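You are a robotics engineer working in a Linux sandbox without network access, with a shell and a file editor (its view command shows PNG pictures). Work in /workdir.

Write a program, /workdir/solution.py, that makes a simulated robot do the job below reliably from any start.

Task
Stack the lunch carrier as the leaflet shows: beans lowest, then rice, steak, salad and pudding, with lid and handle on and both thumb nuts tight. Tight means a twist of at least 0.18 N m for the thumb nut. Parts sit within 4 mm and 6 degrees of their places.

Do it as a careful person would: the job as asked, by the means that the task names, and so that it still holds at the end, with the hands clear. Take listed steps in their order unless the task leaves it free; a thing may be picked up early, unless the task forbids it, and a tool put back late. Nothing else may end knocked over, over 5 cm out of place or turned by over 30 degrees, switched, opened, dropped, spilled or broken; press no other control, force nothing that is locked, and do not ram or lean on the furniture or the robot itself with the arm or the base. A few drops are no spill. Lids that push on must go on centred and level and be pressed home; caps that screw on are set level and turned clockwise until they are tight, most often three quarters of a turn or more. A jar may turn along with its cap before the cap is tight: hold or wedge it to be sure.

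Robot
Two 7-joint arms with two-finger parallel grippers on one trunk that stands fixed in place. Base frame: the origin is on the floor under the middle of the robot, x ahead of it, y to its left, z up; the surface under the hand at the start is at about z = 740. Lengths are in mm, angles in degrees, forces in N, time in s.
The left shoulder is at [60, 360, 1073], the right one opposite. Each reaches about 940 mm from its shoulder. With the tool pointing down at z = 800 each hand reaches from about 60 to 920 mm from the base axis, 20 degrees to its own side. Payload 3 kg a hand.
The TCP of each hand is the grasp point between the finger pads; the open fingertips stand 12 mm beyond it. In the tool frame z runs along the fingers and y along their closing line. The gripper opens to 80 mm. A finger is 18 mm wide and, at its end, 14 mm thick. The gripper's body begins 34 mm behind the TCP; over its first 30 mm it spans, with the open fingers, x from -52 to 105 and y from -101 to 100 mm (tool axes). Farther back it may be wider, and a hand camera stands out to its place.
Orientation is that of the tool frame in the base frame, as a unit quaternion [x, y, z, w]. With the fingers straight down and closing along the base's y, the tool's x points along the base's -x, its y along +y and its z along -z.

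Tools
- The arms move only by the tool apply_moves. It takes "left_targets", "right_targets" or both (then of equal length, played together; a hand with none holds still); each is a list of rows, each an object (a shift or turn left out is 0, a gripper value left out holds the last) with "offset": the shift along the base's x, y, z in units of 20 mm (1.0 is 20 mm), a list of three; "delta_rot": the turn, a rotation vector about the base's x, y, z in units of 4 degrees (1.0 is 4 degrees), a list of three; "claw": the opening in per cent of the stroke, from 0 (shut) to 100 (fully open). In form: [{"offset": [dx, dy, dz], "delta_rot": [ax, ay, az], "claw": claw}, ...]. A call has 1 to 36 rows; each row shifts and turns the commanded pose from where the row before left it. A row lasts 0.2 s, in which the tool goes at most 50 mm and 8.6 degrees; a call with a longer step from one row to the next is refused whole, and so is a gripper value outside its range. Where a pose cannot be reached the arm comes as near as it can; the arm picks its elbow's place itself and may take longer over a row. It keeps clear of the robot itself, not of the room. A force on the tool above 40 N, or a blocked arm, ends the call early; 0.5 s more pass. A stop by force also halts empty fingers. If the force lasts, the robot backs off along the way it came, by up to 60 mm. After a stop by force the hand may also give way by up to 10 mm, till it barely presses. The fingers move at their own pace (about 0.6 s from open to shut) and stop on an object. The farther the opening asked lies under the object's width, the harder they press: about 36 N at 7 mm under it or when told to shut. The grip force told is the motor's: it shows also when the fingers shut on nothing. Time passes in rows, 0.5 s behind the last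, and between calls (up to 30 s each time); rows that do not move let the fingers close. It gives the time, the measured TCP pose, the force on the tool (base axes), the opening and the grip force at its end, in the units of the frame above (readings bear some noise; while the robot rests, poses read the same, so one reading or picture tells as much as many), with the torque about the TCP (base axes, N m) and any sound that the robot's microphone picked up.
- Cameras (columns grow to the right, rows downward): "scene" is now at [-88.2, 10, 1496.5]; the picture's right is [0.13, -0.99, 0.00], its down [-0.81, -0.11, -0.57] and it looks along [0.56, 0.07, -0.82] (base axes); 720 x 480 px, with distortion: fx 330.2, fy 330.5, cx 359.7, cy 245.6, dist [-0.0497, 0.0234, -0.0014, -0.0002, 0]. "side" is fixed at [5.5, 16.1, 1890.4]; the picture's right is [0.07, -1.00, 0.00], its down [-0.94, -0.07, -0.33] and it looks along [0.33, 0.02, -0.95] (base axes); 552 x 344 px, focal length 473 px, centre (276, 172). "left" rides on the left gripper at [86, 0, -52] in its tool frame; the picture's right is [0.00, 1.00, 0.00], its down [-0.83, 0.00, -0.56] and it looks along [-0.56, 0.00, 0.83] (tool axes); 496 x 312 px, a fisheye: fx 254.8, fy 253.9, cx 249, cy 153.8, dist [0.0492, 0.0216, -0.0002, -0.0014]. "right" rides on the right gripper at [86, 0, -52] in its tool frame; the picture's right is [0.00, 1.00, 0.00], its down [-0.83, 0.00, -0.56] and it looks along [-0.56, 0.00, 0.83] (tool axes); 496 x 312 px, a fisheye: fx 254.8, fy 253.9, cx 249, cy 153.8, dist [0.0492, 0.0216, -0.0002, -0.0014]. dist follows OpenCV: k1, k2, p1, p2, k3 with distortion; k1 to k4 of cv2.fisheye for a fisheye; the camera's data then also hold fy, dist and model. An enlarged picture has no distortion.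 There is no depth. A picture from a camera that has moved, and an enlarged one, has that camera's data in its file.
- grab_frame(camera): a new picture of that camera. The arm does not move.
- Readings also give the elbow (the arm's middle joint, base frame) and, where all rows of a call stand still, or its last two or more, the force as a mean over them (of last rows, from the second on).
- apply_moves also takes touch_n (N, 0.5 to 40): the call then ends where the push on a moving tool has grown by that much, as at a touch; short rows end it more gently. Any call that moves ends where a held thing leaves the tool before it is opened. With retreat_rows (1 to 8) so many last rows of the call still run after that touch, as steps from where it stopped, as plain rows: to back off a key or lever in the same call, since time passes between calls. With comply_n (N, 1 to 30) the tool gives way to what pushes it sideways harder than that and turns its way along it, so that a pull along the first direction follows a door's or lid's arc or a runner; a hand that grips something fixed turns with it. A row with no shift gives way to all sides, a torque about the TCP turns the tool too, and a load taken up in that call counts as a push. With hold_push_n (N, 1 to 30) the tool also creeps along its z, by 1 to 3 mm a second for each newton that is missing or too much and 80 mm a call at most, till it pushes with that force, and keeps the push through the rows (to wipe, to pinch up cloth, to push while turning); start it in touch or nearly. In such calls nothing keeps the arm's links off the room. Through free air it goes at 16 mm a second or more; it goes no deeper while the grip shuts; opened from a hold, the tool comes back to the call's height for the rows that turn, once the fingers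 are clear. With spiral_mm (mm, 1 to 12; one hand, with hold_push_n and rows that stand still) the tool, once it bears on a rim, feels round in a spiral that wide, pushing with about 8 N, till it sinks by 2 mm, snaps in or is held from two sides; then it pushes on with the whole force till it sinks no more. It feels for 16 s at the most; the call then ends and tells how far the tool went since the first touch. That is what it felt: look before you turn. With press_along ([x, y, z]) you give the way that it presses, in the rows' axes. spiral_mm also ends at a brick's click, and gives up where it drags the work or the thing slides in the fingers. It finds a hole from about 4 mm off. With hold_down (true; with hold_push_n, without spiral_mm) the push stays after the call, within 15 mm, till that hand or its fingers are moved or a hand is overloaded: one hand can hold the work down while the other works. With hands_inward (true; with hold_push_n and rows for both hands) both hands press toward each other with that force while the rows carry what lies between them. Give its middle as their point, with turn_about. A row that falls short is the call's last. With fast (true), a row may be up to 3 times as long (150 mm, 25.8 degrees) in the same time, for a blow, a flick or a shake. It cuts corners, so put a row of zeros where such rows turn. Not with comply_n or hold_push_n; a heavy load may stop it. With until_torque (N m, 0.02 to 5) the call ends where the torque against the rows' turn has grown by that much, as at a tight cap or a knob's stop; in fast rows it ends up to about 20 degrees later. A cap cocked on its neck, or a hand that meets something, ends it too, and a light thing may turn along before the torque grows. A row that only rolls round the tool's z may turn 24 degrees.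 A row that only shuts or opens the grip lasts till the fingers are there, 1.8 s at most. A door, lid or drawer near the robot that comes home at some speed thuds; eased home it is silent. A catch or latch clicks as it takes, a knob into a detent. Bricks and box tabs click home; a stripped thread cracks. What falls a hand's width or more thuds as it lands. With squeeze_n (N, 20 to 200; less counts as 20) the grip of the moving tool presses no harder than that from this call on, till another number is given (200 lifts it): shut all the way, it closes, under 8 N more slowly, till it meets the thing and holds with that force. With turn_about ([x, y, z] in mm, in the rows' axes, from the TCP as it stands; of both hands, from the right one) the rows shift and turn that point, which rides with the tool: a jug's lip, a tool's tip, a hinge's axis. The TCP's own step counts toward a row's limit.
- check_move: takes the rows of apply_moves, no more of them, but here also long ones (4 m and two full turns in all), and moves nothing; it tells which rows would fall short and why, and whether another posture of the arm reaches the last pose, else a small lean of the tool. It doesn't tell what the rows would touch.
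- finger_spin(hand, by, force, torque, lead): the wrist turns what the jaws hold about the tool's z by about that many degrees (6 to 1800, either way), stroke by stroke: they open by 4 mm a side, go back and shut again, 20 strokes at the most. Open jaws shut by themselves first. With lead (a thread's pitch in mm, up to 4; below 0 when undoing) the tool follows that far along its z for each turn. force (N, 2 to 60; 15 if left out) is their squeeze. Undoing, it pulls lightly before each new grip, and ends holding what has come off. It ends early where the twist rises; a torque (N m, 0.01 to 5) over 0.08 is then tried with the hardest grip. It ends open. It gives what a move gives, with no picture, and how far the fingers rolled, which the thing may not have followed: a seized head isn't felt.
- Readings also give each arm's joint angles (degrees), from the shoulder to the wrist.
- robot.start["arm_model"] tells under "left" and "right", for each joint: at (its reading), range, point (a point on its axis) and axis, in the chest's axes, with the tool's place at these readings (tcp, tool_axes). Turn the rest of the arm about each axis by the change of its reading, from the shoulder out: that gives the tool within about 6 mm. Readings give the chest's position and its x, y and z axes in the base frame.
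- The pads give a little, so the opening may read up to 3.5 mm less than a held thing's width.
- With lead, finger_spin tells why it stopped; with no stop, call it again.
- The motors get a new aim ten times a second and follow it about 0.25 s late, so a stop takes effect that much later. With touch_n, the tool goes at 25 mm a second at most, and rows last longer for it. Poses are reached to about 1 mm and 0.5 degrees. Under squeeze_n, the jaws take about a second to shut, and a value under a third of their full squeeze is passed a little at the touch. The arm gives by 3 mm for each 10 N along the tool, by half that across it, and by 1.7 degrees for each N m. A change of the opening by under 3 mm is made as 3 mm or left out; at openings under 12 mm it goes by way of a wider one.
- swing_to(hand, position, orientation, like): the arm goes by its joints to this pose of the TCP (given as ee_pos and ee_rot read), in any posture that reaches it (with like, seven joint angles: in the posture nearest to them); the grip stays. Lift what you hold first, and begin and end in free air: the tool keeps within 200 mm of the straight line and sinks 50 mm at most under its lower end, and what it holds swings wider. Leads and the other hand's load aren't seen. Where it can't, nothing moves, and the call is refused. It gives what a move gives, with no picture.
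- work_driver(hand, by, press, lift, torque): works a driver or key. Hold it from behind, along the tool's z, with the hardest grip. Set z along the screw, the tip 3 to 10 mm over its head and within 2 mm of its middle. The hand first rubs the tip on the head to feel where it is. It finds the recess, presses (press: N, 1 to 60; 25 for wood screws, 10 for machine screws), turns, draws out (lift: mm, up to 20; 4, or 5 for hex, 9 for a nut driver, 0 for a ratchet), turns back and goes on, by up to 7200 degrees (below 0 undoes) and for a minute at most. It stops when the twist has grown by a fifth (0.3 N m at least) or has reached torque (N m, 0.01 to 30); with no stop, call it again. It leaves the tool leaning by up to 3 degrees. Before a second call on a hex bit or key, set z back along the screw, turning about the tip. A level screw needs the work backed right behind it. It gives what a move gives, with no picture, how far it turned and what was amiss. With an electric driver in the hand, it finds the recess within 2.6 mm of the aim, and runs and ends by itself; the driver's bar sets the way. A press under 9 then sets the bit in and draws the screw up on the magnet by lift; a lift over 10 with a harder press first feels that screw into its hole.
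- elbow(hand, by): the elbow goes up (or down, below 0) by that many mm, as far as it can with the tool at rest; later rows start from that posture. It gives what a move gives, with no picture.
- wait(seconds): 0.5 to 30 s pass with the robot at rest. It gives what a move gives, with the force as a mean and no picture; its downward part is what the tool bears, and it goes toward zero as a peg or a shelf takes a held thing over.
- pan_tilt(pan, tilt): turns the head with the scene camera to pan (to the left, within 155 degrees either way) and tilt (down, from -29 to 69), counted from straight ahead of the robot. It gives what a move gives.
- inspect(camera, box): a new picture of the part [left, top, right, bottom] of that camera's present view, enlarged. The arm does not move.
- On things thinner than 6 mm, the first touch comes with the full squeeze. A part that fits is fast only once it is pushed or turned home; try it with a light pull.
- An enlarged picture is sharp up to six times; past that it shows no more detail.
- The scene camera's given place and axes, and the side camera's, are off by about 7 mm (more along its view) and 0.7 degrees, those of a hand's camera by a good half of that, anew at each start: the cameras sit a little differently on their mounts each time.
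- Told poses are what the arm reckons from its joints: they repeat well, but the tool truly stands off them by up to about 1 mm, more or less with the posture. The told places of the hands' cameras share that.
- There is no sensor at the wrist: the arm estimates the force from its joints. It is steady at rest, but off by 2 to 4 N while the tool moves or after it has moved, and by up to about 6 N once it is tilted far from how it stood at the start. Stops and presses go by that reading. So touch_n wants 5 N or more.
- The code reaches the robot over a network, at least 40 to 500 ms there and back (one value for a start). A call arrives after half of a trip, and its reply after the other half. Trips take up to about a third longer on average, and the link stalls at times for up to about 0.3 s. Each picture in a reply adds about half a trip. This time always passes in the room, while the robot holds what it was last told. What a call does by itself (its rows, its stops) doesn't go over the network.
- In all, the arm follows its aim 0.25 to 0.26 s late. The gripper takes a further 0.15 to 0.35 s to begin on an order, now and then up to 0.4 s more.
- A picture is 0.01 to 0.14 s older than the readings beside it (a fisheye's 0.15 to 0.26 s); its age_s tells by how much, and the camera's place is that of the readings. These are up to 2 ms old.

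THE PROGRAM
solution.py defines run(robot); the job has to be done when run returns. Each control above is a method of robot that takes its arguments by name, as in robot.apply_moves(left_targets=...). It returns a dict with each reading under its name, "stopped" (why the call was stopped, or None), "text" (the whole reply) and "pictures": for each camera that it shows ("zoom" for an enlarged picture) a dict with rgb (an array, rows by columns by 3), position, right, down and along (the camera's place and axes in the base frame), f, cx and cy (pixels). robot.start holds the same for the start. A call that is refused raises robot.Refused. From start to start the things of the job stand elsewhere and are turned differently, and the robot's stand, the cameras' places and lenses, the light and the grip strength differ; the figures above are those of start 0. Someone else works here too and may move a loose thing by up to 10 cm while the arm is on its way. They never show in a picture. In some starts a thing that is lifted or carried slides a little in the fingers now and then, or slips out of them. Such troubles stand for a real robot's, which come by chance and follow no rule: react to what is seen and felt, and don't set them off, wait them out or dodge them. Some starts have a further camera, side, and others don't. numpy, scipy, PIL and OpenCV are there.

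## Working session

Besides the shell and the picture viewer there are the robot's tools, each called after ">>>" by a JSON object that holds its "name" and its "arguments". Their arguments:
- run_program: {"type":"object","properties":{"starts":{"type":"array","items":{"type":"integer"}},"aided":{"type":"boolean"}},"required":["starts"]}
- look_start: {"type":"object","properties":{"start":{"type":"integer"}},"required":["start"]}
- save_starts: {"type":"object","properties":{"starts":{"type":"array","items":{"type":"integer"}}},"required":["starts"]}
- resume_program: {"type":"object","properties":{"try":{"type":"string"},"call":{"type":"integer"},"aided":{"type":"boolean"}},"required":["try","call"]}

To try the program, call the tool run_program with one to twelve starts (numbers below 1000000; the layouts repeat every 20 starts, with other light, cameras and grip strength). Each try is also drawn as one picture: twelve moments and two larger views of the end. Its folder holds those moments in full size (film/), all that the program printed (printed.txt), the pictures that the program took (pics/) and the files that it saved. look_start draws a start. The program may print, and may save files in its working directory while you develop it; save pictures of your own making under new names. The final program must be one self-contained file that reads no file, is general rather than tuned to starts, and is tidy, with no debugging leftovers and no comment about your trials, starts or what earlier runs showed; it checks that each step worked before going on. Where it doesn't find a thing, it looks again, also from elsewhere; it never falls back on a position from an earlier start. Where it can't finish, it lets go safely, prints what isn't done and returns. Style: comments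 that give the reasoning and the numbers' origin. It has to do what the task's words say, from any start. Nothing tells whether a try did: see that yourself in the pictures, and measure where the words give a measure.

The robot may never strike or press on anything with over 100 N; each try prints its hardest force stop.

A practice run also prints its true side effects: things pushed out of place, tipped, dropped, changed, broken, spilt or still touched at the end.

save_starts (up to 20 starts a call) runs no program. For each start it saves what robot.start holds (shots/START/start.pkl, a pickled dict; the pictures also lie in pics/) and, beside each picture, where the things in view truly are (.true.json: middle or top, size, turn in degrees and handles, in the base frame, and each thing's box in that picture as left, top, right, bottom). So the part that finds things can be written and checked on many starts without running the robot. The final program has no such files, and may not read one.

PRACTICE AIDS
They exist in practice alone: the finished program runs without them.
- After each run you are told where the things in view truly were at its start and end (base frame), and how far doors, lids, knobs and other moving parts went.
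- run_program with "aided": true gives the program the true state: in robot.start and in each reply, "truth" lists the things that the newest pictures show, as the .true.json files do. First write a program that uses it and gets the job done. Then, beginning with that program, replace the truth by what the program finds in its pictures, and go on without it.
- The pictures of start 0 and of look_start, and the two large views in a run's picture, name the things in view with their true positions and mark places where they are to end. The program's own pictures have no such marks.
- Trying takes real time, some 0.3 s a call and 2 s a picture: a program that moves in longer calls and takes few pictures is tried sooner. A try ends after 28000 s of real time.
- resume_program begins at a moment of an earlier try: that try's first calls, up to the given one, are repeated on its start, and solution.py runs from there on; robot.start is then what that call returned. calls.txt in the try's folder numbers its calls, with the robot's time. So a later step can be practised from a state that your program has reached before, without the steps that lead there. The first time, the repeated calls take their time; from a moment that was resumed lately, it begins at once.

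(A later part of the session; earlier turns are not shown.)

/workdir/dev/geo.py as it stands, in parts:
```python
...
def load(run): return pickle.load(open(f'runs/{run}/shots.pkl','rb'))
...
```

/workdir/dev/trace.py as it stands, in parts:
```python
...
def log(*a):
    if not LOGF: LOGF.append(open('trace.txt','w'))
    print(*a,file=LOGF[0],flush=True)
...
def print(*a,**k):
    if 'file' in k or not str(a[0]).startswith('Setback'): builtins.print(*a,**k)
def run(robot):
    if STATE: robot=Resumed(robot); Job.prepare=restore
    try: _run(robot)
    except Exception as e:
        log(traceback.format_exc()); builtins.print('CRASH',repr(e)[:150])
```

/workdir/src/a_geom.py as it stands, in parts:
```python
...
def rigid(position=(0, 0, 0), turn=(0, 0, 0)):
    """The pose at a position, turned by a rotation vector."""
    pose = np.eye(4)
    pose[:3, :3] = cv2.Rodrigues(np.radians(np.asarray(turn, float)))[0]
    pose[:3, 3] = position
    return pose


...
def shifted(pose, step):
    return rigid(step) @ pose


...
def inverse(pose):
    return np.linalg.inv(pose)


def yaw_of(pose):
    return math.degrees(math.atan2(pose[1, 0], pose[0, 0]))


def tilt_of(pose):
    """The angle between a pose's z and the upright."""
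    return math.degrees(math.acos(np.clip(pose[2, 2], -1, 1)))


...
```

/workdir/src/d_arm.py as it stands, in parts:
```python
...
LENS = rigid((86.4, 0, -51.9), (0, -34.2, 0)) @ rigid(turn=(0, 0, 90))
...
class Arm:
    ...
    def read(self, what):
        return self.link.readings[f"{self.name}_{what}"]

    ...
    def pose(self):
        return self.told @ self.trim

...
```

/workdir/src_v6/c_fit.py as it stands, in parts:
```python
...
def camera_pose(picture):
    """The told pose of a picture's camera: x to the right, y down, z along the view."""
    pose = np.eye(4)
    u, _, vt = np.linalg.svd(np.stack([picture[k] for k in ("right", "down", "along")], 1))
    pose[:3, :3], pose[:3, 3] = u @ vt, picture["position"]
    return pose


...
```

>>> {"name": "run_program", "arguments": {"starts": [45,46,47,48,49,50,51,52,53,54,55,56]}}

```text
start 45: the program ran to its end; ended at 1488 s after 825 calls; force stops 0; side effects: none; picture: runs/029_start45/film.png
truly, at the start (base frame, mm): carrier frame middle [323.0, 114.0, 862.0], turned -135.0 degrees; bean pan middle [571.0, 481.0, 761.0], turned -6.0 degrees; rice pan middle [510.0, 55.0, 761.0], turned -79.0 degrees; steak pan middle [364.0, 360.0, 761.0], turned 55.0 degrees; salad pan middle [350.0, 613.0, 761.0], turned -33.0 degrees; pudding pan middle [598.0, 252.0, 761.0], turned 90.0 degrees; carrier lid middle [458.0, -387.0, 752.0], turned 7.0 degrees; carrying handle middle [374.0, -162.0, 762.0], turned -170.0 degrees; thumb nut middle [271.0, -222.0, 747.0], turned -120.0 degrees; thumb nut middle [301.0, -42.0, 747.0], turned -106.0 degrees; carrier leaflet middle [774.0, 493.0, 873.0], turned -89.0 degrees
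truly, at the end (base frame, mm): carrier frame middle [346.0, 96.0, 862.0], turned 97.0 degrees; bean pan middle [344.0, 96.0, 768.0], turned -83.0 degrees; rice pan middle [346.0, 95.0, 806.0], turned 97.0 degrees; steak pan middle [345.0, 97.0, 844.0], turned 96.0 degrees; salad pan middle [345.0, 96.0, 882.0], turned -83.0 degrees; pudding pan middle [345.0, 97.0, 920.0], turned -83.0 degrees; carrier lid middle [345.0, 97.0, 947.0], turned 97.0 degrees; carrying handle middle [345.0, 97.0, 981.0], turned -84.0 degrees; thumb nut middle [338.0, 166.0, 971.0], turned 39.0 degrees; thumb nut middle [354.0, 27.0, 972.0], turned 64.0 degrees
Done.

start 46: the program ran to its end; ended at 1237 s after 856 calls; force stops 0; side effects: none; picture: runs/029_start46/film.png
truly, at the start (base frame, mm): carrier frame middle [501.0, 20.0, 862.0], turned -85.0 degrees; bean pan middle [632.0, 467.0, 761.0], turned 111.0 degrees; rice pan middle [735.0, -31.0, 761.0], turned -128.0 degrees; steak pan middle [380.0, 258.0, 761.0], turned 162.0 degrees; salad pan middle [446.0, 448.0, 761.0], turned 91.0 degrees; pudding pan middle [564.0, 229.0, 761.0], turned -78.0 degrees; carrier lid middle [605.0, -247.0, 752.0], turned 68.0 degrees; carrying handle middle [335.0, 44.0, 762.0], turned -36.0 degrees; thumb nut middle [472.0, -291.0, 747.0], turned 118.0 degrees; thumb nut middle [343.0, -186.0, 747.0], turned 145.0 degrees; carrier leaflet middle [842.0, 337.0, 873.0], turned -89.0 degrees
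truly, at the end (base frame, mm): carrier frame middle [501.0, 21.0, 862.0], turned -88.0 degrees; bean pan middle [502.0, 21.0, 768.0], turned 92.0 degrees; rice pan middle [500.0, 21.0, 806.0], turned -88.0 degrees; steak pan middle [501.0, 21.0, 844.0], turned 92.0 degrees; salad pan middle [501.0, 20.0, 882.0], turned 92.0 degrees; pudding pan middle [502.0, 20.0, 920.0], turned -88.0 degrees; carrier lid middle [502.0, 20.0, 947.0], turned 92.0 degrees; carrying handle middle [502.0, 20.0, 980.0], turned -88.0 degrees; thumb nut middle [504.0, -49.0, 971.0], turned -89.0 degrees; thumb nut middle [499.0, 90.0, 972.0], turned 179.0 degrees
Done.

start 47: the program ran to its end; ended at 1238 s after 874 calls; force stops 0; side effects: none; picture: runs/029_start47/film.png
truly, at the start (base frame, mm): carrier frame middle [592.0, 45.0, 862.0], turned -171.0 degrees; bean pan middle [596.0, 529.0, 761.0], turned -13.0 degrees; rice pan middle [604.0, -184.0, 761.0], turned 75.0 degrees; steak pan middle [387.0, 123.0, 761.0], turned 125.0 degrees; salad pan middle [389.0, 433.0, 761.0], turned -91.0 degrees; pudding pan middle [589.0, 281.0, 761.0], turned -48.0 degrees; carrier lid middle [701.0, -417.0, 752.0], turned -52.0 degrees; carrying handle middle [437.0, -96.0, 762.0], turned 97.0 degrees; thumb nut middle [343.0, -381.0, 747.0], turned -131.0 degrees; thumb nut middle [485.0, -311.0, 747.0], turned 9.0 degrees; carrier leaflet middle [806.0, 398.0, 873.0], turned -88.0 degrees
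truly, at the end (base frame, mm): carrier frame middle [593.0, 46.0, 862.0], turned -172.0 degrees; bean pan middle [592.0, 46.0, 768.0], turned 8.0 degrees; rice pan middle [593.0, 45.0, 806.0], turned 7.0 degrees; steak pan middle [592.0, 45.0, 844.0], turned -173.0 degrees; salad pan middle [592.0, 45.0, 882.0], turned -172.0 degrees; pudding pan middle [592.0, 46.0, 920.0], turned 7.0 degrees; carrier lid middle [593.0, 45.0, 947.0], turned 7.0 degrees; carrying handle middle [592.0, 44.0, 980.0], turned 7.0 degrees; thumb nut middle [662.0, 55.0, 972.0], turned 56.0 degrees; thumb nut middle [523.0, 36.0, 971.0], turned 164.0 degrees
Done.

start 48: the program ran to its end; ended at 1315 s after 853 calls; force stops 0; side effects: none; picture: runs/029_start48/film.png
truly, at the start (base frame, mm): carrier frame middle [455.0, 50.0, 862.0], turned -90.0 degrees; bean pan middle [569.0, 513.0, 761.0], turned -66.0 degrees; rice pan middle [634.0, -111.0, 761.0], turned 148.0 degrees; steak pan middle [290.0, 273.0, 761.0], turned 16.0 degrees; salad pan middle [396.0, 491.0, 761.0], turned -99.0 degrees; pudding pan middle [479.0, 245.0, 761.0], turned -75.0 degrees; carrier lid middle [413.0, -404.0, 752.0], turned -178.0 degrees; carrying handle middle [486.0, -159.0, 762.0], turned -90.0 degrees; thumb nut middle [386.0, -81.0, 747.0], turned 15.0 degrees; thumb nut middle [278.0, -272.0, 747.0], turned 53.0 degrees; carrier leaflet middle [791.0, 406.0, 873.0], turned -89.0 degrees
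truly, at the end (base frame, mm): carrier frame middle [452.0, 45.0, 862.0], turned -111.0 degrees; bean pan middle [451.0, 46.0, 768.0], turned -111.0 degrees; rice pan middle [452.0, 45.0, 806.0], turned -111.0 degrees; steak pan middle [452.0, 44.0, 844.0], turned -111.0 degrees; salad pan middle [452.0, 45.0, 882.0], turned -111.0 degrees; pudding pan middle [452.0, 45.0, 920.0], turned -110.0 degrees; carrier lid middle [452.0, 45.0, 947.0], turned -111.0 degrees; carrying handle middle [452.0, 45.0, 980.0], turned -111.0 degrees; thumb nut middle [476.0, 111.0, 972.0], turned 25.0 degrees; thumb nut middle [427.0, -20.0, 971.0], turned -113.0 degrees
Done.

start 49: the program ran to its end; ended at 1721 s after 1058 calls; force stops 0; side effects: none; picture: runs/029_start49/film.png
truly, at the start (base frame, mm): carrier frame middle [688.0, 52.0, 862.0], turned 177.0 degrees; bean pan middle [649.0, 512.0, 761.0], turned -42.0 degrees; rice pan middle [786.0, -130.0, 761.0], turned 112.0 degrees; steak pan middle [567.0, 283.0, 761.0], turned -96.0 degrees; salad pan middle [459.0, 502.0, 761.0], turned 72.0 degrees; pudding pan middle [724.0, 259.0, 761.0], turned -75.0 degrees; carrier lid middle [778.0, -388.0, 752.0], turned 128.0 degrees; carrying handle middle [477.0, -237.0, 762.0], turned 169.0 degrees; thumb nut middle [508.0, -25.0, 747.0], turned -165.0 degrees; thumb nut middle [602.0, -182.0, 747.0], turned -41.0 degrees; carrier leaflet middle [923.0, 409.0, 873.0], turned -90.0 degrees
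truly, at the end (base frame, mm): carrier frame middle [689.0, 53.0, 862.0], turned 175.0 degrees; bean pan middle [688.0, 53.0, 768.0], turned -5.0 degrees; rice pan middle [688.0, 54.0, 806.0], turned 176.0 degrees; steak pan middle [688.0, 54.0, 844.0], turned 175.0 degrees; salad pan middle [688.0, 53.0, 882.0], turned -5.0 degrees; pudding pan middle [689.0, 54.0, 920.0], turned -5.0 degrees; carrier lid middle [688.0, 54.0, 947.0], turned 176.0 degrees; carrying handle middle [689.0, 54.0, 980.0], turned 176.0 degrees; thumb nut middle [619.0, 59.0, 972.0], turned 176.0 degrees; thumb nut middle [759.0, 47.0, 971.0], turned 103.0 degrees
Setback: the pudding pan slipped out of the fingers
Setback: the pudding pan slipped out of the fingers
Setback: the lid slipped out of the fingers
Setback: the first thumb nut slipped out of the fingers
Done.

start 50: the program ran to its end; ended at 677 s after 365 calls; force stops 0; side effects: none; picture: runs/029_start50/film.png
truly, at the start (base frame, mm): carrier frame middle [497.0, -37.0, 862.0], turned 178.0 degrees; bean pan middle [614.0, 331.0, 761.0], turned -53.0 degrees; rice pan middle [702.0, -149.0, 761.0], turned -63.0 degrees; steak pan middle [427.0, 148.0, 761.0], turned -64.0 degrees; salad pan middle [443.0, 372.0, 761.0], turned -89.0 degrees; pudding pan middle [622.0, 140.0, 761.0], turned 5.0 degrees; carrier lid middle [510.0, -316.0, 752.0], turned 78.0 degrees; carrying handle middle [726.0, -434.0, 762.0], turned 153.0 degrees; thumb nut middle [596.0, -537.0, 747.0], turned 76.0 degrees; thumb nut middle [483.0, -166.0, 747.0], turned -26.0 degrees; carrier leaflet middle [894.0, 283.0, 873.0], turned -92.0 degrees
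truly, at the end (base frame, mm): carrier frame middle [494.0, -29.0, 862.0], turned -180.0 degrees; bean pan middle [600.0, 324.0, 761.0], turned 35.0 degrees; rice pan middle [702.0, -149.0, 761.0], turned -63.0 degrees; steak pan middle [427.0, 148.0, 761.0], turned -64.0 degrees; salad pan middle [443.0, 372.0, 761.0], turned -89.0 degrees; pudding pan middle [622.0, 140.0, 761.0], turned 5.0 degrees; carrier lid middle [510.0, -316.0, 752.0], turned 78.0 degrees; carrying handle middle [726.0, -434.0, 762.0], turned 153.0 degrees; thumb nut middle [596.0, -537.0, 747.0], turned 76.0 degrees; thumb nut middle [483.0, -166.0, 747.0], turned -26.0 degrees
Setback: a rod's tip can't be made out
Setback: the bean pan sticks on the rods
Setback: the bean pan sticks on the rods
Setback: the bean pan sticks on the rods
Setback: the bean pan catches on a rod's tip
Not done: the bean pan is not on; the rice pan is not on; the steak pan is not on; the salad pan is not on; the pudding pan is not on; the lid is not on; the handle is not on; the first thumb nut is not on; the second thumb nut is not on; the thumb nuts are not tight

start 51: the program ran to its end; ended at 1303 s after 914 calls; force stops 0; side effects: none; picture: runs/029_start51/film.png
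truly, at the start (base frame, mm): carrier frame middle [457.0, -119.0, 862.0], turned -158.0 degrees; bean pan middle [686.0, 377.0, 761.0], turned -20.0 degrees; rice pan middle [701.0, -121.0, 761.0], turned 142.0 degrees; steak pan middle [450.0, 124.0, 761.0], turned -67.0 degrees; salad pan middle [444.0, 335.0, 761.0], turned -52.0 degrees; pudding pan middle [637.0, 183.0, 761.0], turned -78.0 degrees; carrier lid middle [635.0, -543.0, 752.0], turned 172.0 degrees; carrying handle middle [491.0, -247.0, 762.0], turned 174.0 degrees; thumb nut middle [559.0, -368.0, 747.0], turned -62.0 degrees; thumb nut middle [701.0, -267.0, 747.0], turned -175.0 degrees
truly, at the end (base frame, mm): carrier frame middle [456.0, -119.0, 862.0], turned -158.0 degrees; bean pan middle [456.0, -119.0, 768.0], turned -159.0 degrees; rice pan middle [456.0, -118.0, 806.0], turned -158.0 degrees; steak pan middle [456.0, -119.0, 844.0], turned -158.0 degrees; salad pan middle [457.0, -120.0, 882.0], turned -158.0 degrees; pudding pan middle [457.0, -119.0, 920.0], turned -158.0 degrees; carrier lid middle [457.0, -119.0, 947.0], turned -158.0 degrees; carrying handle middle [456.0, -119.0, 980.0], turned -158.0 degrees; thumb nut middle [521.0, -93.0, 972.0], turned -44.0 degrees; thumb nut middle [391.0, -145.0, 971.0], turned -32.0 degrees
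Setback: math domain error
Setback: the lid is not where it was
Done.

start 52: the program ran to its end; ended at 1695 s after 964 calls; force stops 0; side effects: none; picture: runs/029_start52/film.png
truly, at the start (base frame, mm): carrier frame middle [593.0, -62.0, 862.0], turned 151.0 degrees; bean pan middle [549.0, 416.0, 761.0], turned -35.0 degrees; rice pan middle [523.0, -251.0, 761.0], turned 89.0 degrees; steak pan middle [354.0, 91.0, 761.0], turned -68.0 degrees; salad pan middle [322.0, 342.0, 761.0], turned 154.0 degrees; pudding pan middle [557.0, 146.0, 761.0], turned -66.0 degrees; carrier lid middle [490.0, -486.0, 752.0], turned 23.0 degrees; carrying handle middle [356.0, -148.0, 762.0], turned -77.0 degrees; thumb nut middle [265.0, -206.0, 747.0], turned 137.0 degrees; thumb nut middle [268.0, -347.0, 747.0], turned 136.0 degrees; carrier leaflet middle [767.0, 300.0, 873.0], turned -90.0 degrees
truly, at the end (base frame, mm): carrier frame middle [594.0, -65.0, 862.0], turned 149.0 degrees; bean pan middle [593.0, -64.0, 768.0], turned -31.0 degrees; rice pan middle [594.0, -64.0, 806.0], turned 149.0 degrees; steak pan middle [593.0, -64.0, 844.0], turned -31.0 degrees; salad pan middle [594.0, -64.0, 882.0], turned 149.0 degrees; pudding pan middle [595.0, -63.0, 920.0], turned -31.0 degrees; carrier lid middle [595.0, -64.0, 947.0], turned 149.0 degrees; carrying handle middle [594.0, -64.0, 980.0], turned -31.0 degrees; thumb nut middle [534.0, -28.0, 972.0], turned -144.0 degrees; thumb nut middle [654.0, -101.0, 971.0], turned 175.0 degrees
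Setback: the second thumb nut is not where it was
Done.

start 53: the program ran to its end; ended at 2712 s after 1216 calls; force stops 0; side effects: marmita nut1 on the floor; marmita nut1 was dropped, not set down; marmita steak was dropped, not set down; marmita lid was dropped, not set down; picture: runs/029_start53/film.png
truly, at the start (base frame, mm): carrier frame middle [471.0, -25.0, 862.0], turned 36.0 degrees; bean pan middle [544.0, 362.0, 761.0], turned -31.0 degrees; rice pan middle [688.0, -181.0, 761.0], turned -105.0 degrees; steak pan middle [379.0, 189.0, 761.0], turned -64.0 degrees; salad pan middle [359.0, 387.0, 761.0], turned -74.0 degrees; pudding pan middle [556.0, 189.0, 761.0], turned -58.0 degrees; carrier lid middle [643.0, -387.0, 752.0], turned -4.0 degrees; carrying handle middle [365.0, -396.0, 762.0], turned -80.0 degrees; thumb nut middle [434.0, -249.0, 747.0], turned 176.0 degrees; thumb nut middle [509.0, -266.0, 747.0], turned 126.0 degrees; carrier leaflet middle [772.0, 316.0, 873.0], turned -88.0 degrees
truly, at the end (base frame, mm): carrier frame middle [469.0, -25.0, 862.0], turned 35.0 degrees; bean pan middle [468.0, -25.0, 768.0], turned -145.0 degrees; rice pan middle [468.0, -25.0, 806.0], turned -146.0 degrees; steak pan middle [468.0, -25.0, 844.0], turned -145.0 degrees; salad pan middle [468.0, -24.0, 882.0], turned -145.0 degrees; pudding pan middle [469.0, -25.0, 920.0], turned -145.0 degrees; carrier lid middle [469.0, -24.0, 947.0], turned -145.0 degrees; carrying handle middle [469.0, -25.0, 981.0], turned 34.0 degrees; thumb nut middle [434.0, -249.0, 747.0], turned 176.0 degrees; thumb nut middle [362.0, 1402.0, 13.0], turned -61.0 degrees
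Setback: the steak pan is not in its place
Setback: the steak pan slipped out of the fingers
Setback: the steak pan is not in its place
Setback: the lid slipped out of the fingers
Setback: the lid slipped out of the fingers
Setback: the lid slipped out of the fingers
Setback: the lid is not where it was
Setback: the lid is not where it was
Setback: the lid is not where it was
Setback: the lid slipped out of the fingers
Setback: the handle slipped out of the fingers
Setback: the first thumb nut is not in its place
Setback: the first thumb nut slipped out of the fingers
Setback: the first thumb nut can't be found
Setback: the first thumb nut can't be found
Not done: the first thumb nut is not on; the second thumb nut is not on; the thumb nuts are not tight

start 54: the program ran to its end; ended at 1470 s after 892 calls; force stops 0; side effects: none; picture: runs/029_start54/film.png
truly, at the start (base frame, mm): carrier frame middle [740.0, 39.0, 862.0], turned -170.0 degrees; bean pan middle [651.0, 462.0, 761.0], turned -105.0 degrees; rice pan middle [608.0, -118.0, 761.0], turned 170.0 degrees; steak pan middle [403.0, 196.0, 761.0], turned 82.0 degrees; salad pan middle [436.0, 476.0, 761.0], turned -125.0 degrees; pudding pan middle [627.0, 231.0, 761.0], turned 42.0 degrees; carrier lid middle [598.0, -364.0, 752.0], turned 103.0 degrees; carrying handle middle [393.0, -1.0, 762.0], turned 46.0 degrees; thumb nut middle [468.0, -192.0, 747.0], turned 172.0 degrees; thumb nut middle [394.0, -169.0, 747.0], turned -151.0 degrees; carrier leaflet middle [873.0, 378.0, 873.0], turned -84.0 degrees
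truly, at the end (base frame, mm): carrier frame middle [728.0, 52.0, 862.0], turned 76.0 degrees; bean pan middle [729.0, 51.0, 768.0], turned -104.0 degrees; rice pan middle [728.0, 52.0, 806.0], turned -104.0 degrees; steak pan middle [729.0, 52.0, 844.0], turned -104.0 degrees; salad pan middle [729.0, 52.0, 882.0], turned 76.0 degrees; pudding pan middle [729.0, 51.0, 920.0], turned 76.0 degrees; carrier lid middle [729.0, 52.0, 947.0], turned 76.0 degrees; carrying handle middle [729.0, 52.0, 980.0], turned 76.0 degrees; thumb nut middle [745.0, 120.0, 972.0], turned -140.0 degrees; thumb nut middle [711.0, -16.0, 971.0], turned -11.0 degrees
Done.

start 55: the program ran to its end; ended at 1353 s after 908 calls; force stops 0; side effects: none; picture: runs/029_start55/film.png
truly, at the start (base frame, mm): carrier frame middle [376.0, -258.0, 862.0], turned 104.0 degrees; bean pan middle [620.0, 350.0, 761.0], turned -52.0 degrees; rice pan middle [675.0, -236.0, 761.0], turned -92.0 degrees; steak pan middle [414.0, 116.0, 761.0], turned -37.0 degrees; salad pan middle [418.0, 331.0, 761.0], turned -16.0 degrees; pudding pan middle [649.0, 120.0, 761.0], turned -103.0 degrees; carrier lid middle [578.0, -401.0, 752.0], turned -2.0 degrees; carrying handle middle [442.0, -11.0, 762.0], turned -1.0 degrees; thumb nut middle [327.0, -396.0, 747.0], turned 170.0 degrees; thumb nut middle [538.0, -525.0, 747.0], turned 179.0 degrees
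truly, at the end (base frame, mm): carrier frame middle [426.0, -223.0, 862.0], turned 81.0 degrees; bean pan middle [425.0, -222.0, 768.0], turned -99.0 degrees; rice pan middle [426.0, -223.0, 806.0], turned -99.0 degrees; steak pan middle [427.0, -223.0, 844.0], turned -99.0 degrees; salad pan middle [426.0, -224.0, 882.0], turned 81.0 degrees; pudding pan middle [426.0, -223.0, 920.0], turned -99.0 degrees; carrier lid middle [426.0, -223.0, 947.0], turned 81.0 degrees; carrying handle middle [427.0, -223.0, 980.0], turned -99.0 degrees; thumb nut middle [437.0, -154.0, 972.0], turned 160.0 degrees; thumb nut middle [415.0, -292.0, 971.0], turned -43.0 degrees
Done.

start 56: the program ran to its end; ended at 1251 s after 900 calls; force stops 0; side effects: none; picture: runs/029_start56/film.png
truly, at the start (base frame, mm): carrier frame middle [490.0, 163.0, 862.0], turned -178.0 degrees; bean pan middle [530.0, 520.0, 761.0], turned -58.0 degrees; rice pan middle [655.0, 48.0, 761.0], turned 82.0 degrees; steak pan middle [370.0, 342.0, 761.0], turned -71.0 degrees; salad pan middle [372.0, 551.0, 761.0], turned -37.0 degrees; pudding pan middle [530.0, 340.0, 761.0], turned -60.0 degrees; carrier lid middle [638.0, -270.0, 752.0], turned -180.0 degrees; carrying handle middle [470.0, -57.0, 762.0], turned 4.0 degrees; thumb nut middle [330.0, -203.0, 747.0], turned 126.0 degrees; thumb nut middle [360.0, 96.0, 747.0], turned -26.0 degrees; carrier leaflet middle [771.0, 469.0, 873.0], turned -84.0 degrees
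truly, at the end (base frame, mm): carrier frame middle [490.0, 163.0, 862.0], turned -179.0 degrees; bean pan middle [490.0, 164.0, 768.0], turned -179.0 degrees; rice pan middle [490.0, 163.0, 806.0], turned -180.0 degrees; steak pan middle [489.0, 163.0, 844.0], turned -180.0 degrees; salad pan middle [490.0, 164.0, 882.0], turned -180.0 degrees; pudding pan middle [490.0, 163.0, 920.0], turned 0.0 degrees; carrier lid middle [489.0, 163.0, 947.0], turned -180.0 degrees; carrying handle middle [490.0, 164.0, 980.0], turned 0.0 degrees; thumb nut middle [560.0, 164.0, 971.0], turned 39.0 degrees; thumb nut middle [420.0, 163.0, 972.0], turned 94.0 degrees
Done.
```

View /workdir/runs/029_start50/film.png

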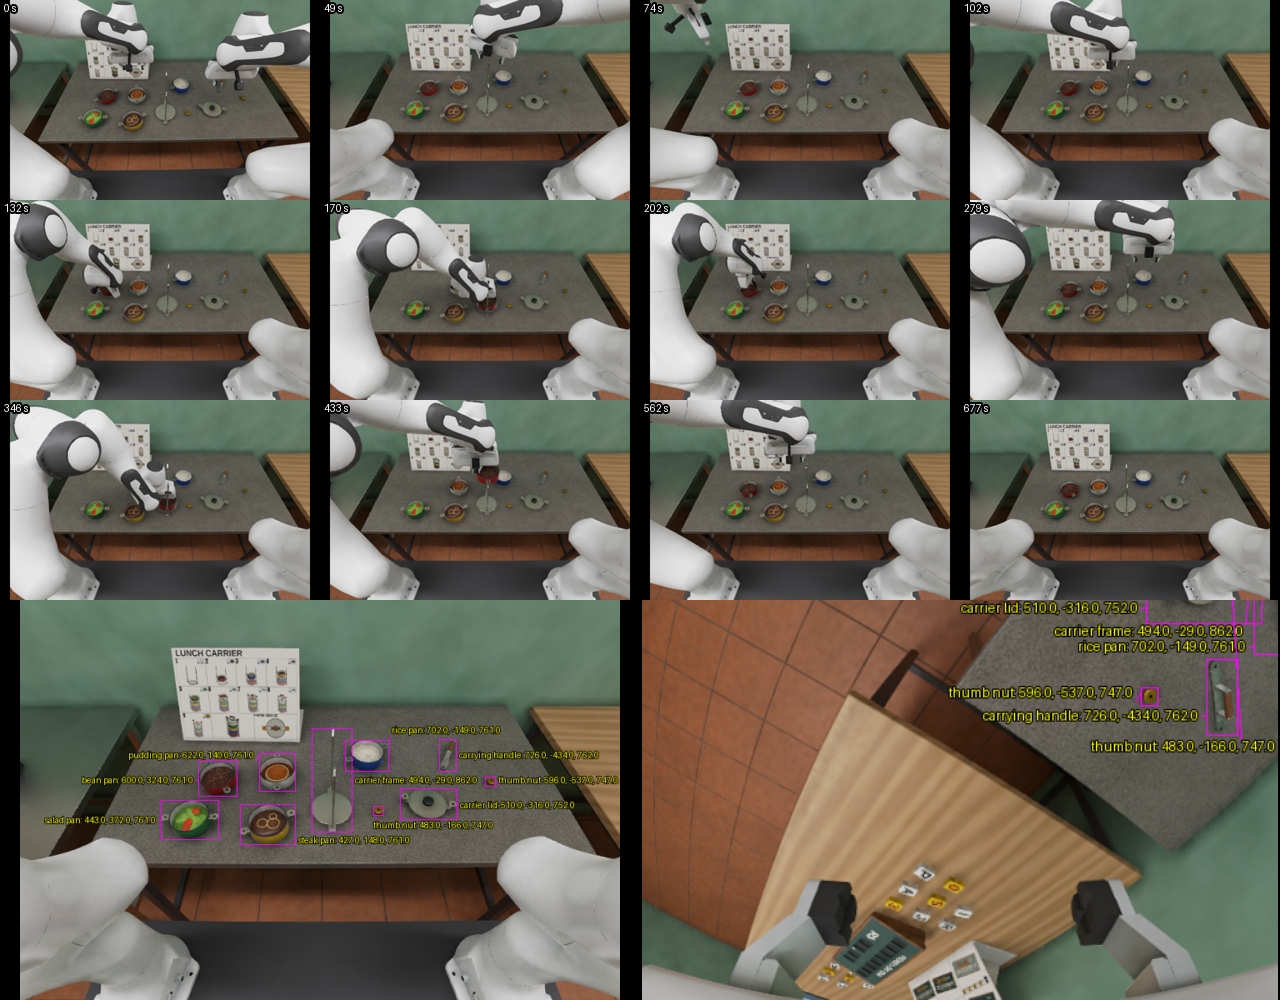

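```bash
cd /workdir; ls runs/029_start50 ; ls runs/029_start50/pics | wc -l; ls runs/029_start50/pics | grep png | tr '\n' ' ' | cut -c1-3000; cat runs/029_start50/calls.txt | head -90 | awk '{printf "%s:%s:%s ",$1,$2,$4}'; cat runs/029_start50/pics/$(ls runs/029_start50/pics | grep json | sed -n 20p)
```

```text
calls.txt
film
film.png
pics
printed.txt
solution.py
244
000_left.png 000_right.png 000_scene.png 000_side.png 008_zoom.png 009_zoom.png 010_zoom.png 011_zoom.png 012_zoom.png 013_zoom.png 022_zoom.png 027_zoom.png 032_zoom.png 041_zoom.png 046_zoom.png 051_zoom.png 057_zoom.png 058_zoom.png 060_zoom.png 062_zoom.png 068_zoom.png 069_zoom.png 070_zoom.png 072_zoom.png 074_zoom.png 080_zoom.png 082_zoom.png 087_zoom.png 093_zoom.png 095_zoom.png 098_zoom.png 102_zoom.png 105_zoom.png 109_zoom.png 112_zoom.png 115_zoom.png 119_zoom.png 122_zoom.png 125_zoom.png 141_zoom.png 142_zoom.png 143_zoom.png 144_zoom.png 145_zoom.png 146_zoom.png 152_zoom.png 156_zoom.png 159_zoom.png 164_zoom.png 165_zoom.png 166_zoom.png 168_zoom.png 169_zoom.png 174_zoom.png 177_zoom.png 181_zoom.png 187_zoom.png 189_zoom.png 192_zoom.png 196_zoom.png 199_zoom.png 202_zoom.png 205_zoom.png 208_zoom.png 212_zoom.png 215_zoom.png 218_zoom.png 235_zoom.png 236_zoom.png 237_zoom.png 239_zoom.png 240_zoom.png 245_zoom.png 247_zoom.png 252_zoom.png 257_zoom.png 259_zoom.png 261_zoom.png 265_zoom.png 268_zoom.png 271_zoom.png 273_zoom.png 275_zoom.png 279_zoom.png 282_zoom.png 285_zoom.png 288_zoom.png 291_zoom.png 294_zoom.png 297_zoom.png 311_zoom.png 313_zoom.png 314_zoom.png 315_zoom.png 316_zoom.png 317_zoom.png 322_zoom.png 325_zoom.png 328_zoom.png 333_zoom.png 334_zoom.png 335_zoom.png 337_zoom.png 338_zoom.png 343_zoom.png 345_zoom.png 349_zoom.png 355_zoom.png 357_zoom.png 359_zoom.png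 362_zoom.png 364_zoom.png 367_zoom.png 369_zoom.png 372_zoom.png 375_zoom.png 378_zoom.png 381_zoom.png 384_zoom.png 386_zoom.png 389_zoom.png 392_zoom.png 
1:1.3:apply_moves 2:3.4:swing_to 3:4.9:swing_to 4:6.2:apply_moves 5:8.1:swing_to 6:9.3:pan_tilt 7:9.6:inspect 8:9.9:inspect 9:10.2:inspect 10:10.6:inspect 11:10.9:inspect 12:11.3:inspect 13:42.3:apply_moves 14:44.7:swing_to 15:47.0:swing_to 16:49.3:swing_to 17:50.7:apply_moves 18:50.9:inspect 19:52.3:apply_moves 20:55.0:swing_to 21:56.3:apply_moves 22:56.5:inspect 23:58.0:apply_moves 24:60.6:swing_to 25:62.0:apply_moves 26:62.2:inspect 27:66.8:apply_moves 28:68.2:apply_moves 29:71.6:swing_to 30:74.1:swing_to 31:76.4:swing_to 32:77.7:apply_moves 33:78.0:inspect 34:79.4:apply_moves 35:82.0:swing_to 36:83.4:apply_moves 37:83.6:inspect 38:85.0:apply_moves 39:87.8:swing_to 40:89.1:apply_moves 41:89.3:inspect 42:97.0:apply_moves 43:98.2:swing_to 44:99.9:apply_moves 45:101.3:apply_moves 46:101.5:inspect 47:102.2:inspect 48:102.5:inspect 49:104.8:apply_moves 50:105.0:inspect 51:106.7:apply_moves 52:111.8:swing_to 53:112.7:apply_moves 54:114.0:apply_moves 55:114.2:inspect 56:114.9:inspect 57:115.2:inspect 58:117.5:apply_moves 59:117.7:inspect 60:118.1:inspect 61:119.8:apply_moves 62:123.0:swing_to 63:124.3:apply_moves 64:126.4:apply_moves 65:126.6:inspect 66:128.7:apply_moves 67:128.9:inspect 68:131.8:apply_moves 69:133.2:apply_moves 70:135.1:apply_moves 71:135.3:inspect 72:142.2:swing_to 73:144.1:apply_moves 74:145.3:swing_to 75:146.2:apply_moves 76:146.5:inspect 77:147.9:apply_moves 78:148.2:inspect 79:151.9:apply_moves 80:152.1:inspect 81:161.0:apply_moves 82:162.7:apply_moves 83:162.9:inspect 84:164.8:apply_moves 85:166.0:apply_moves 86:166.3:inspect 87:168.3:apply_moves 88:169.7:apply_moves 89:169.9:inspect 90:171.8:apply_moves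 {"position": [415.8, -118.6, 1086.9], "right": [-0.0653, 0.9978, -0.002], "down": [0.8257, 0.0551, 0.5614], "along": [0.5604, 0.035, -0.8275], "f": 712.2, "cx": -253.8, "cy": 605.3, "age_s": 0.185}
```

>>> {"name": "save_starts", "arguments": {"starts": [50,51,53]}}

```text
shots/50: start.pkl, pics/000_scene.true.json, pics/000_right.true.json, pics/000_left.true.json, pics/000_side.true.json
shots/51: start.pkl, pics/000_scene.true.json, pics/000_right.true.json, pics/000_left.true.json, pics/000_side.true.json
shots/53: start.pkl, pics/000_scene.true.json, pics/000_right.true.json, pics/000_left.true.json, pics/000_side.true.json
```

```bash
cd /workdir && sed -n 80,200p dev/trace.py; cat runs/029_start50/pics/022_zoom.json; echo; cat runs/029_start50/pics/008_zoom.json; python3 - <<'E'
import pickle
s=pickle.load(open('/workdir/shots/5/start.pkl','rb'))
print({k:(v if k not in('pictures','text','arm_model') else '...') for k,v in s.items()})
E
```

```text
def parts():
    P=_parts()
    if not ALLPARTS: ALLPARTS[:]=P
    return P
def restore(job):
    S=STATE; j=job.scene; by={t.name:t for t in j.things()}
    j.table,j.bias,j.free_rods=S['table'],S['bias'],S['free']
    j.working=next((a for a in j.arms if a.name==S['working']),None)
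    for n,p in S['poses'].items(): by[n].pose=p; by[n].known=p is not None and n not in S.get('unknown',[])
    j.ground=S.get('ground',np.float32([(300,-500),(300,500),(750,500),(750,-500)]))
    j.stack.shape=Stack(j.stack.shape.layers+[(by[n].shape,b) for n,b in S['layers']])
    j.loose=[p for p in j.loose if p.name in S['poses']]
    for n,a,g,goal,pose,turns in S.get('nuts',[]):
        t=by[n]; t.plan,t.pose,t.turns=Plan(0,j.arms[a=='right'],Grip(*g),goal),pose,turns; job.nuts.append(t)
    for a in j.arms: a.wall=apply(j.leaflet.pose,(190,0,0))[0]
    job.cleared=S.get('cleared',True); job.prepared=True
    for a,m in zip(j.arms,S['mounts']): a.mount=m
    CALLS[0]=S['call']
class Resumed:
    def __init__(s,robot):
        s.r=robot; s.start=dict(STATE['readings']); s.start.update(robot.start)
        s.start['pictures']={n:dict(f,rgb=np.zeros(f['rgb'],np.uint8)) for n,f in STATE['fisheye'].items()}
    def __getattr__(s,k): return getattr(s.r,k)
_run=run
import builtins
def print(*a,**k):
    if 'file' in k or not str(a[0]).startswith('Setback'): builtins.print(*a,**k)
def run(robot):
    if STATE: robot=Resumed(robot); Job.prepare=restore
    try: _run(robot)
    except Exception as e:
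        log(traceback.format_exc()); builtins.print('CRASH',repr(e)[:150])
{"position": [572.1, -79.8, 1084.1], "right": [-0.4088, -0.9126, 0.0046], "down": [-0.7527, 0.34, 0.5637], "along": [-0.516, 0.227, -0.826], "f": 251.6, "cx": 238.6, "cy": 250.0, "age_s": 0.228}
{"position": [-83.8, -0.1, 1501.2], "right": [-0.0015, -1.0, 0.0], "down": [-0.7874, 0.0012, -0.6165], "along": [0.6165, -0.0009, -0.7874], "f": 1265.0, "cx": 1068.1, "cy": 495.9, "age_s": 0.036}{'stopped': None, 'text': '...', 't': 0.0, 'left_ee_pos': [590.9, 348.7, 1088.8], 'left_ee_rot': [0.0, 1.0, 0.0, 0.0], 'left_force': [0.0, 0.0, 0.0], 'left_wrist_torque': [0.0, 0.0, 0.0], 'left_grip_width': 79.9, 'left_grip_force': 0.1, 'left_joint angles': [1.6, -3.6, -0.4, 120.1, 0.0, 63.5, 1.2], 'left_elbow': [123.0, 359.0, 1394.1], 'right_ee_pos': [534.4, -144.9, 1083.4], 'right_ee_rot': [0.0, 1.0, 0.0, 0.0], 'right_force': [0.0, 0.0, 0.0], 'right_wrist_torque': [0.0, 0.0, 0.0], 'right_grip_width': 79.9, 'right_grip_force': 0.1, 'right_joint angles': [19.2, -5.1, 5.1, 122.6, 0.5, 62.4, 24.0], 'right_elbow': [107.9, -334.9, 1395.1], 'chest position': [0.0, -0.0, 1073.0], 'chest axes': [[1.0, -0.0002, 0.0], [0.0002, 1.0, 0.0], [0.0, 0.0, 1.0]], 'head pan, tilt': [14.0, 55.9], 'pictures': '...', 'arm_model': '...'}
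```

```bash
cd /workdir && export OMP_NUM_THREADS=1; cat > dev/replay.py <<'E'
"""replay.py RUN [slip calls...]: run the sources on a try's saved pictures, with ideal readings"""
import sys,pickle,glob,os,json
run_=sys.argv[1]; SLIPS={int(a) for a in sys.argv[2:]}; R_=f'/workdir/runs/{run_}'
SRC=os.environ.get('SRC','src_v7')
for f in sorted(glob.glob(f'/workdir/{SRC}/*.py')): exec(compile(open(f).read(),f,'exec'))
exec(open('/workdir/dev/trace.py').read())
cv2.setNumThreads(1)
os.makedirs(f'{R_}r',exist_ok=True); os.chdir(f'{R_}r')
NAMES=[l.split()[3] for l in open(f'{R_}/calls.txt')]
PICS=sorted(glob.glob(f'{R_}/pics/*_zoom.png'),key=lambda f:int(os.path.basename(f).split('_')[0]))
class End(BaseException): pass
class Fake:
    class Refused(Exception): pass
    def __init__(s):
        s.start=pickle.load(open(f"/workdir/shots/{run_.split('start')[1]}/start.pkl",'rb')); s.n=0; s.p=0
        s.pose={a:rigid(s.start[a+'_ee_pos'],Rotation.from_quat(s.start[a+'_ee_rot']).as_rotvec(degrees=True)) for a in('left','right')}
        s.w={'left':80.,'right':80.}; s.holding=None
    def __getattr__(s,name):
        def call(**k):
            if s.n>=len(NAMES) or NAMES[s.n]!=name:
                log('MISMATCH at call',s.n+1,name,'but',NAMES[s.n-3:s.n+4]); raise End
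            s.n+=1; r=dict(stopped=None,text='',t=0)
            if name=='swing_to': s.pose[k['hand']]=rigid(k['position'],Rotation.from_quat(k['orientation']).as_rotvec(degrees=True)); a=k['hand']
            if name=='apply_moves':
                for a in [a for a in('left','right') if a+'_targets' in k]:
                    for row in k[a+'_targets']:
                        P=s.pose[a]; s.pose[a]=rigid(P[:3,3]+20*np.array(row.get('offset',(0,0,0))),4*np.array(row.get('delta_rot',(0,0,0))))@shifted(P,-P[:3,3])
                        if 'claw' in row:
                            s.w[a]=row['claw']*.8
                            if row['claw']==0:
                                fr=sys._getframe()
                                while fr and 'grip' not in fr.f_locals: fr=fr.f_back
                                s.w[a]=fr.f_locals['grip'].width if fr else 25.5
            if s.n in SLIPS: r['stopped']='the held thing left the tool'; s.w[a]=0
            if name=='inspect':
                f=PICS[s.p]; s.p+=1; d=json.load(open(f[:-3]+'json')); d['rgb']=cv2.imread(f)[...,::-1].copy(); r['pictures']={'zoom':d}
                if k['camera']!='scene':
                    t=camera_pose(d)@inverse(LENS); e=np.linalg.norm(t[:3,3]-s.pose[k['camera']][:3,3]); s.pose[k['camera']]=t
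                    if e>1.5: log('    pose off',s.n,round(e,1))
            for a,P in s.pose.items():
                r.update({a+'_ee_pos':P[:3,3].tolist(),a+'_ee_rot':Rotation.from_matrix(P[:3,:3]).as_quat().tolist(),a+'_grip_width':s.w[a],a+'_force':[0,0,0],a+'_wrist_torque':[0,0,0],a+'_grip_force':0})
            return r
        return call
_t=trace
def trace(what,arm,**k):
    if what.startswith('setback'):
        k['slip']=False
        if 'domain' in what: log(traceback.format_exc())
    if 'fit' in k: k['at']=k['fit'].pose[:3,3]; k['yaw']=yaw_of(k['fit'].pose); k['tilt']=tilt_of(k['fit'].pose)
    if what=='rods': k['at']=k['pose'][:3,3]; k['yaw']=yaw_of(k['pose'])
    _t(what,arm,**k)
try: run(Fake())
except End: pass
E
cp -r src src_v7; (timeout 500 python3 dev/replay.py 029_start51 > /dev/null 2>&1 &); timeout 200 python3 dev/replay.py 029_start50; cut -c1-220 runs/029_start50r/trace.txt
```

```text
12 t0/46 surveyed  unknown [] 
    pose off 18 1.9
26 t0/48 calibrated r x [-1.46, 0.31, -9.15, -0.09, 0.12, 0.03, 0.21, -0.45, -2.69, -0.0] shares [0.87, 0.94, 0.9, 0.99, 0.96, 0.99]
41 t0/49 calibrated l x [1.17, 1.18, -4.39, -0.07, -0.16, -0.26, 0.76, 0.33, -1.6, 1.19] shares [0.92, 0.85, 0.88, 1.0, 0.98, 0.99]
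41 t0/49 checkpoint  
41 t0/52 plan l bean pan strain 0.81 lean 10 
46 t0/52 stack l frame share 0.80 hole 0.55 ear 0.00  at [496.46, -37.53, 736.12] yaw -175.87 tilt 0.32
50 t0/52 rod l frame share 0.39 hole 0.21 ear 0.00  off [-1.84, 1.01, 0.6] at [494.62, -36.52, 736.31] yaw -175.87 tilt 0.0
50 t0/53 setback a rod's tip can't be made out  
50 t0/53 plan l bean pan strain 0.38 lean 0 
55 t0/53 stack l frame share 0.95 hole 0.79 ear 0.00  at [496.43, -35.93, 734.97] yaw 178.53 tilt 0.26
59 t0/53 rod l frame share 0.85 hole 0.60 ear 0.00  off [0.35, 0.3, -1.14] at [496.78, -35.63, 734.57] yaw 178.53 tilt 0.0
60 t0/53 rod l frame share 0.71 hole 0.90 ear 0.00  off [-0.35, 0.13, 0.75] at [496.08, -35.8, 736.46] yaw 178.53 tilt 0.0
60 t0/53 rods l  at [496.43, -35.71, 735.51] yaw 178.45
65 t0/54 located l bean pan share 0.89 hole 1.00 ear 1.00  at [614.07, 331.28, 738.8] yaw 126.46 tilt 0.22
67 t0/54 located l bean pan share 0.85 hole 1.00 ear 1.00  at [614.32, 331.36, 739.17] yaw 126.53 tilt 0.02
71 t0/55 held l bean pan share 0.67 hole 0.87 ear 0.86  slid [-0.72, -0.49, -2.79, 0.47, 0.41, -0.62] at [613.05, 331.21, 799.33] yaw 127.28 tilt 0.82
    pose off 76 1.8
76 t0/57 frame l frame share 0.93 hole 0.58 ear 0.00  n 194.0 at [496.42, -37.19, 734.64] yaw 178.11 tilt 0.32
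78 t0/58 held l bean pan share 0.64 hole 0.87 ear 0.86  slid [0.11, -0.0, -0.3, -0.1, -0.35, 0.06] at [496.4, -34.98, 960.87] yaw -1.19 tilt 0.44
78 t0/58 aligned l miss 1.18
MISMATCH at call 80 apply_moves but ['apply_moves', 'inspect', 'apply_moves', 'inspect', 'apply_moves', 'apply_moves', 'inspect']
```

```bash
cd /workdir && export OMP_NUM_THREADS=1; python3 - <<'E'
import json
for t in json.load(open('/workdir/shots/50/pics/000_scene.true.json')): 
    if 'frame' in t['name'] or 'bean' in t['name']: print(t)
E
grep -h calibrated runs/028_start*/trace.txt | awk '{$1="";$2="";print}' | cut -c1-130; FULL=1 python3 dev/rv.py 029_start50r 46 55 59 60 76;  cut -c1-200 runs/029_start51r/trace.txt | tail -25
```

```text
  calibrated r x [0.83, -2.22, 4.07, 0.37, 0.04, 0.2, -1.34, 0.18, -0.95, -0.26] shares [0.93, 0.98, 0.88, 0.98, 1.0, 0.96]
  calibrated l x [-0.22, -4.26, -3.99, 0.34, -0.52, -0.15, -0.52, 1.36, 0.09, 0.11] shares [0.84, 0.93, 0.91, 0.99, 0.99, 0.93]
  calibrated r x [0.2, 0.46, 0.9, -0.17, -0.5, -0.01, 0.94, -0.38, -0.35, 0.19] shares [0.93, 0.91, 0.88, 0.99, 0.96, 0.96]
  calibrated l x [-2.79, -2.22, 1.67, -0.34, 0.12, 0.44, 1.16, -0.76, -0.28, -1.61] shares [0.93, 0.91, 0.85, 1.0, 0.96, 0.99]
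  calibrated r x [-4.52, 0.66, 1.43, 0.01, 0.05, -0.15, -0.09, -0.1, -0.51, 0.13] shares [0.96, 0.97, 0.91, 0.96, 0.99, 0.93]
  calibrated l x [0.31, 1.43, 1.72, 0.17, -0.06, -0.14, 0.26, -0.22, -0.72, 0.09] shares [0.91, 0.87, 0.9, 0.9, 0.98, 0.96]
  calibrated r x [-1.83, 1.78, 4.81, -0.16, -0.37, -0.41, 0.07, 0.63, -0.79, 0.16] shares [0.86, 0.98, 0.92, 1.0, 1.0, 1.0]
  calibrated l x [0.5, -1.11, -3.31, -0.21, 0.26, -0.03, 0.41, -0.33, 0.07, 0.11] shares [0.96, 0.96, 0.94, 1.0, 1.0, 1.0]
  calibrated r x [3.25, 0.48, -1.38, -0.1, -0.09, -0.04, -0.14, -0.35, -0.91, -0.45] shares [0.91, 0.79, 0.92, 0.9, 0.92, 0.98]
  calibrated l x [-0.88, 0.95, -3.95, 0.29, -0.28, 0.06, 1.02, 0.75, 0.12, -0.11] shares [0.89, 0.87, 0.9, 0.95, 0.95, 0.98]
  calibrated r x [2.44, 1.8, 4.52, 0.28, -0.03, 0.2, -0.85, -0.43, -1.93, 0.09] shares [0.83, 0.83, 0.83, 0.87, 0.88, 0.96]
  calibrated l x [-2.44, -2.01, -3.23, 0.1, 0.59, 0.37, 1.39, -1.33, 0.54, -1.6] shares [0.96, 0.92, 0.92, 0.89, 0.87, 0.95]
  calibrated r x [3.11, 1.76, -1.84, 0.01, -0.01, 0.33, -0.05, 0.28, -1.02, -0.11] shares [0.98, 0.91, 0.93, 0.99, 1.0, 1.0]
  calibrated l x [0.94, -0.76, 3.98, -0.05, -0.15, -0.38, 0.11, 1.07, 0.34, 0.09] shares [0.95, 0.84, 0.9, 0.99, 1.0, 0.99]
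  calibrated r x [1.66, 0.36, -0.96, -0.25, -0.13, 0.02, -0.09, -0.78, -1.28, 0.0] shares [0.88, 0.96, 0.92, 1.0, 0.99, 0.99]
  calibrated l x [-1.04, -2.08, -4.37, 0.44, 0.3, 0.24, -1.02, -1.2, 0.04, -0.17] shares [0.84, 0.94, 0.9, 1.0, 0.99, 0.98]
  calibrated r x [-1.46, -2.8, -2.32, 0.06, -0.24, -0.09, -0.37, -0.58, -1.54, -0.32] shares [0.98, 0.79, 0.9, 0.98, 1.0, 0.99]
  calibrated l x [2.49, 1.71, -5.38, -0.54, 0.07, 0.05, -1.11, -0.5, 0.31, -0.02] shares [0.97, 0.91, 0.9, 0.93, 0.96, 0.99]
  calibrated r x [-1.69, 0.34, -1.12, 0.03, -0.47, -0.45, -0.35, -1.76, -0.93, 0.73] shares [0.9, 0.84, 0.95, 0.99, 1.0, 0.99]
  calibrated l x [0.25, -2.32, 2.36, 0.14, 0.09, 0.21, 0.6, -0.55, 0.09, -0.08] shares [1.0, 0.92, 0.92, 1.0, 0.98, 1.0]
  calibrated r x [0.83, -0.97, -2.6, 0.12, -0.34, 0.11, -0.67, -0.12, -1.19, -0.53] shares [0.94, 0.88, 0.85, 0.99, 0.99, 0.99]
  calibrated l x [-2.09, -1.5, 3.28, 0.27, 0.1, -0.15, 0.78, -0.02, 1.01, -0.01] shares [0.95, 0.9, 0.9, 1.0, 0.99, 0.99]
  calibrated r x [0.62, 1.15, 9.33, 0.09, -0.45, -0.48, -0.2, -1.75, -1.38, -0.81] shares [0.86, 0.88, 0.81, 0.99, 0.94, 0.98]
  calibrated l x [2.87, 4.36, 5.59, -0.27, 0.1, 0.13, -0.48, -0.84, -0.84, -0.33] shares [0.96, 0.9, 0.88, 0.95, 0.96, 0.98]
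216 t0/79 stack r frame share 0.82 hole 0.59 ear 0.89  at [458.24, -119.68, 739.64] yaw 22.31 tilt 0.31
220 t0/79 rod r frame share 0.86 hole 0.96 ear 0.00  off [-1.08, 0.08, 0.57] at [457.16, -119.6, 739.23] yaw 22.31 tilt 0.0
221 t0/79 rod r frame share 0.73 hole 0.69 ear 0.00  off [-1.57, 0.55, 0.82] at [456.67, -119.14, 739.49] yaw 22.31 tilt 0.0
221 t0/79 rods r  at [456.92, -119.37, 739.36] yaw 22.05
227 t0/79 located r pudding pan share 0.96 hole 1.00 ear 1.00  at [637.47, 181.91, 739.57] yaw 102.19 tilt 0.1
229 t0/79 located r pudding pan share 0.87 hole 1.00 ear 1.00  at [637.33, 181.6, 739.51] yaw 102.26 tilt 0.12
233 t0/80 held r pudding pan share 0.69 hole 1.00 ear 0.89  slid [0.45, 0.75, -1.09, -0.11, 0.04, -0.12] at [635.66, 181.06, 800.66] yaw 102.08 tilt 0.45
239 t0/81 frame r frame share 0.78 hole 0.19 ear 0.69  n 268.0 at [457.96, -119.31, 739.66] yaw 22.25 tilt 0.17
241 t0/81 held r pudding pan share 0.75 hole 1.00 ear 0.80  slid [-0.06, -0.17, 0.16, -0.08, -0.08, 0.0] at [457.07, -120.06, 965.19] yaw 21.87 tilt 0.41
241 t0/81 aligned r miss 0.88
244 t0/81 held r pudding pan share 0.73 hole 0.54 ear 0.89  slid [-0.08, -0.03, 0.1, 0.08, -0.02, 0.03] at [457.64, -118.78, 944.54] yaw 22.34 tilt 0.84
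244 t0/82 entered r off [[0.17, 0.75, -7.8], [0.45, 0.11, -9.85]] shift [0.0, 0.0]
    pose off 246 1.7
246 t0/82 held r pudding pan share 0.69 hole 0.71 ear 0.70  slid [-0.05, 0.03, 0.3, 0.08, -1.07, 0.25] at [458.1, -118.5, 900.4] yaw 22.1 tilt 1.76
246 t0/82 lowered r F [0, 0, 0] T 0 w 4.3 g 0 z 939.6 yaw -158 off 1.54
249 t0/82 seated r pudding pan share 0.80 hole 0.83 ear 0.78  shift [0.58, 0.78, 0.1] at [457.5, -118.59, 898.46] yaw 22.19 tilt 0.11
249 t0/82 checkpoint  
249 t0/82 plan r lid strain 0.09 lean 0 
254 t0/83 stack r frame share 0.76 hole 0.54 ear 0.83  at [458.17, -118.68, 739.52] yaw 22.36 tilt 0.2
258 t0/83 rod r frame share 0.73 hole 0.71 ear 0.00  off [-0.09, -0.05, 0.01] at [458.08, -118.73, 738.67] yaw 22.36 tilt 0.0
259 t0/83 rod r frame share 0.62 hole 0.62 ear 0.00  off [-1.28, -0.37, 0.9] at [456.89, -119.05, 739.56] yaw 22.36 tilt 0.0
259 t0/83 rods r  at [457.48, -118.89, 739.12] yaw 22.3
264 t0/83 located r lid share 0.99 hole 1.00 ear 0.99  at [635.34, -543.42, 739.07] yaw 171.84 tilt 0.11
266 t0/83 located r lid share 0.19 hole 0.12 ear 0.21  at [629.56, -548.51, 738.27] yaw 171.83 tilt 0.05
266 t0/83 setback the lid is not where it was  Traceback (most recent call last):
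  File "<stdin>", line 3, in <module>
TypeError: string indices must be integers, not 'str'
```

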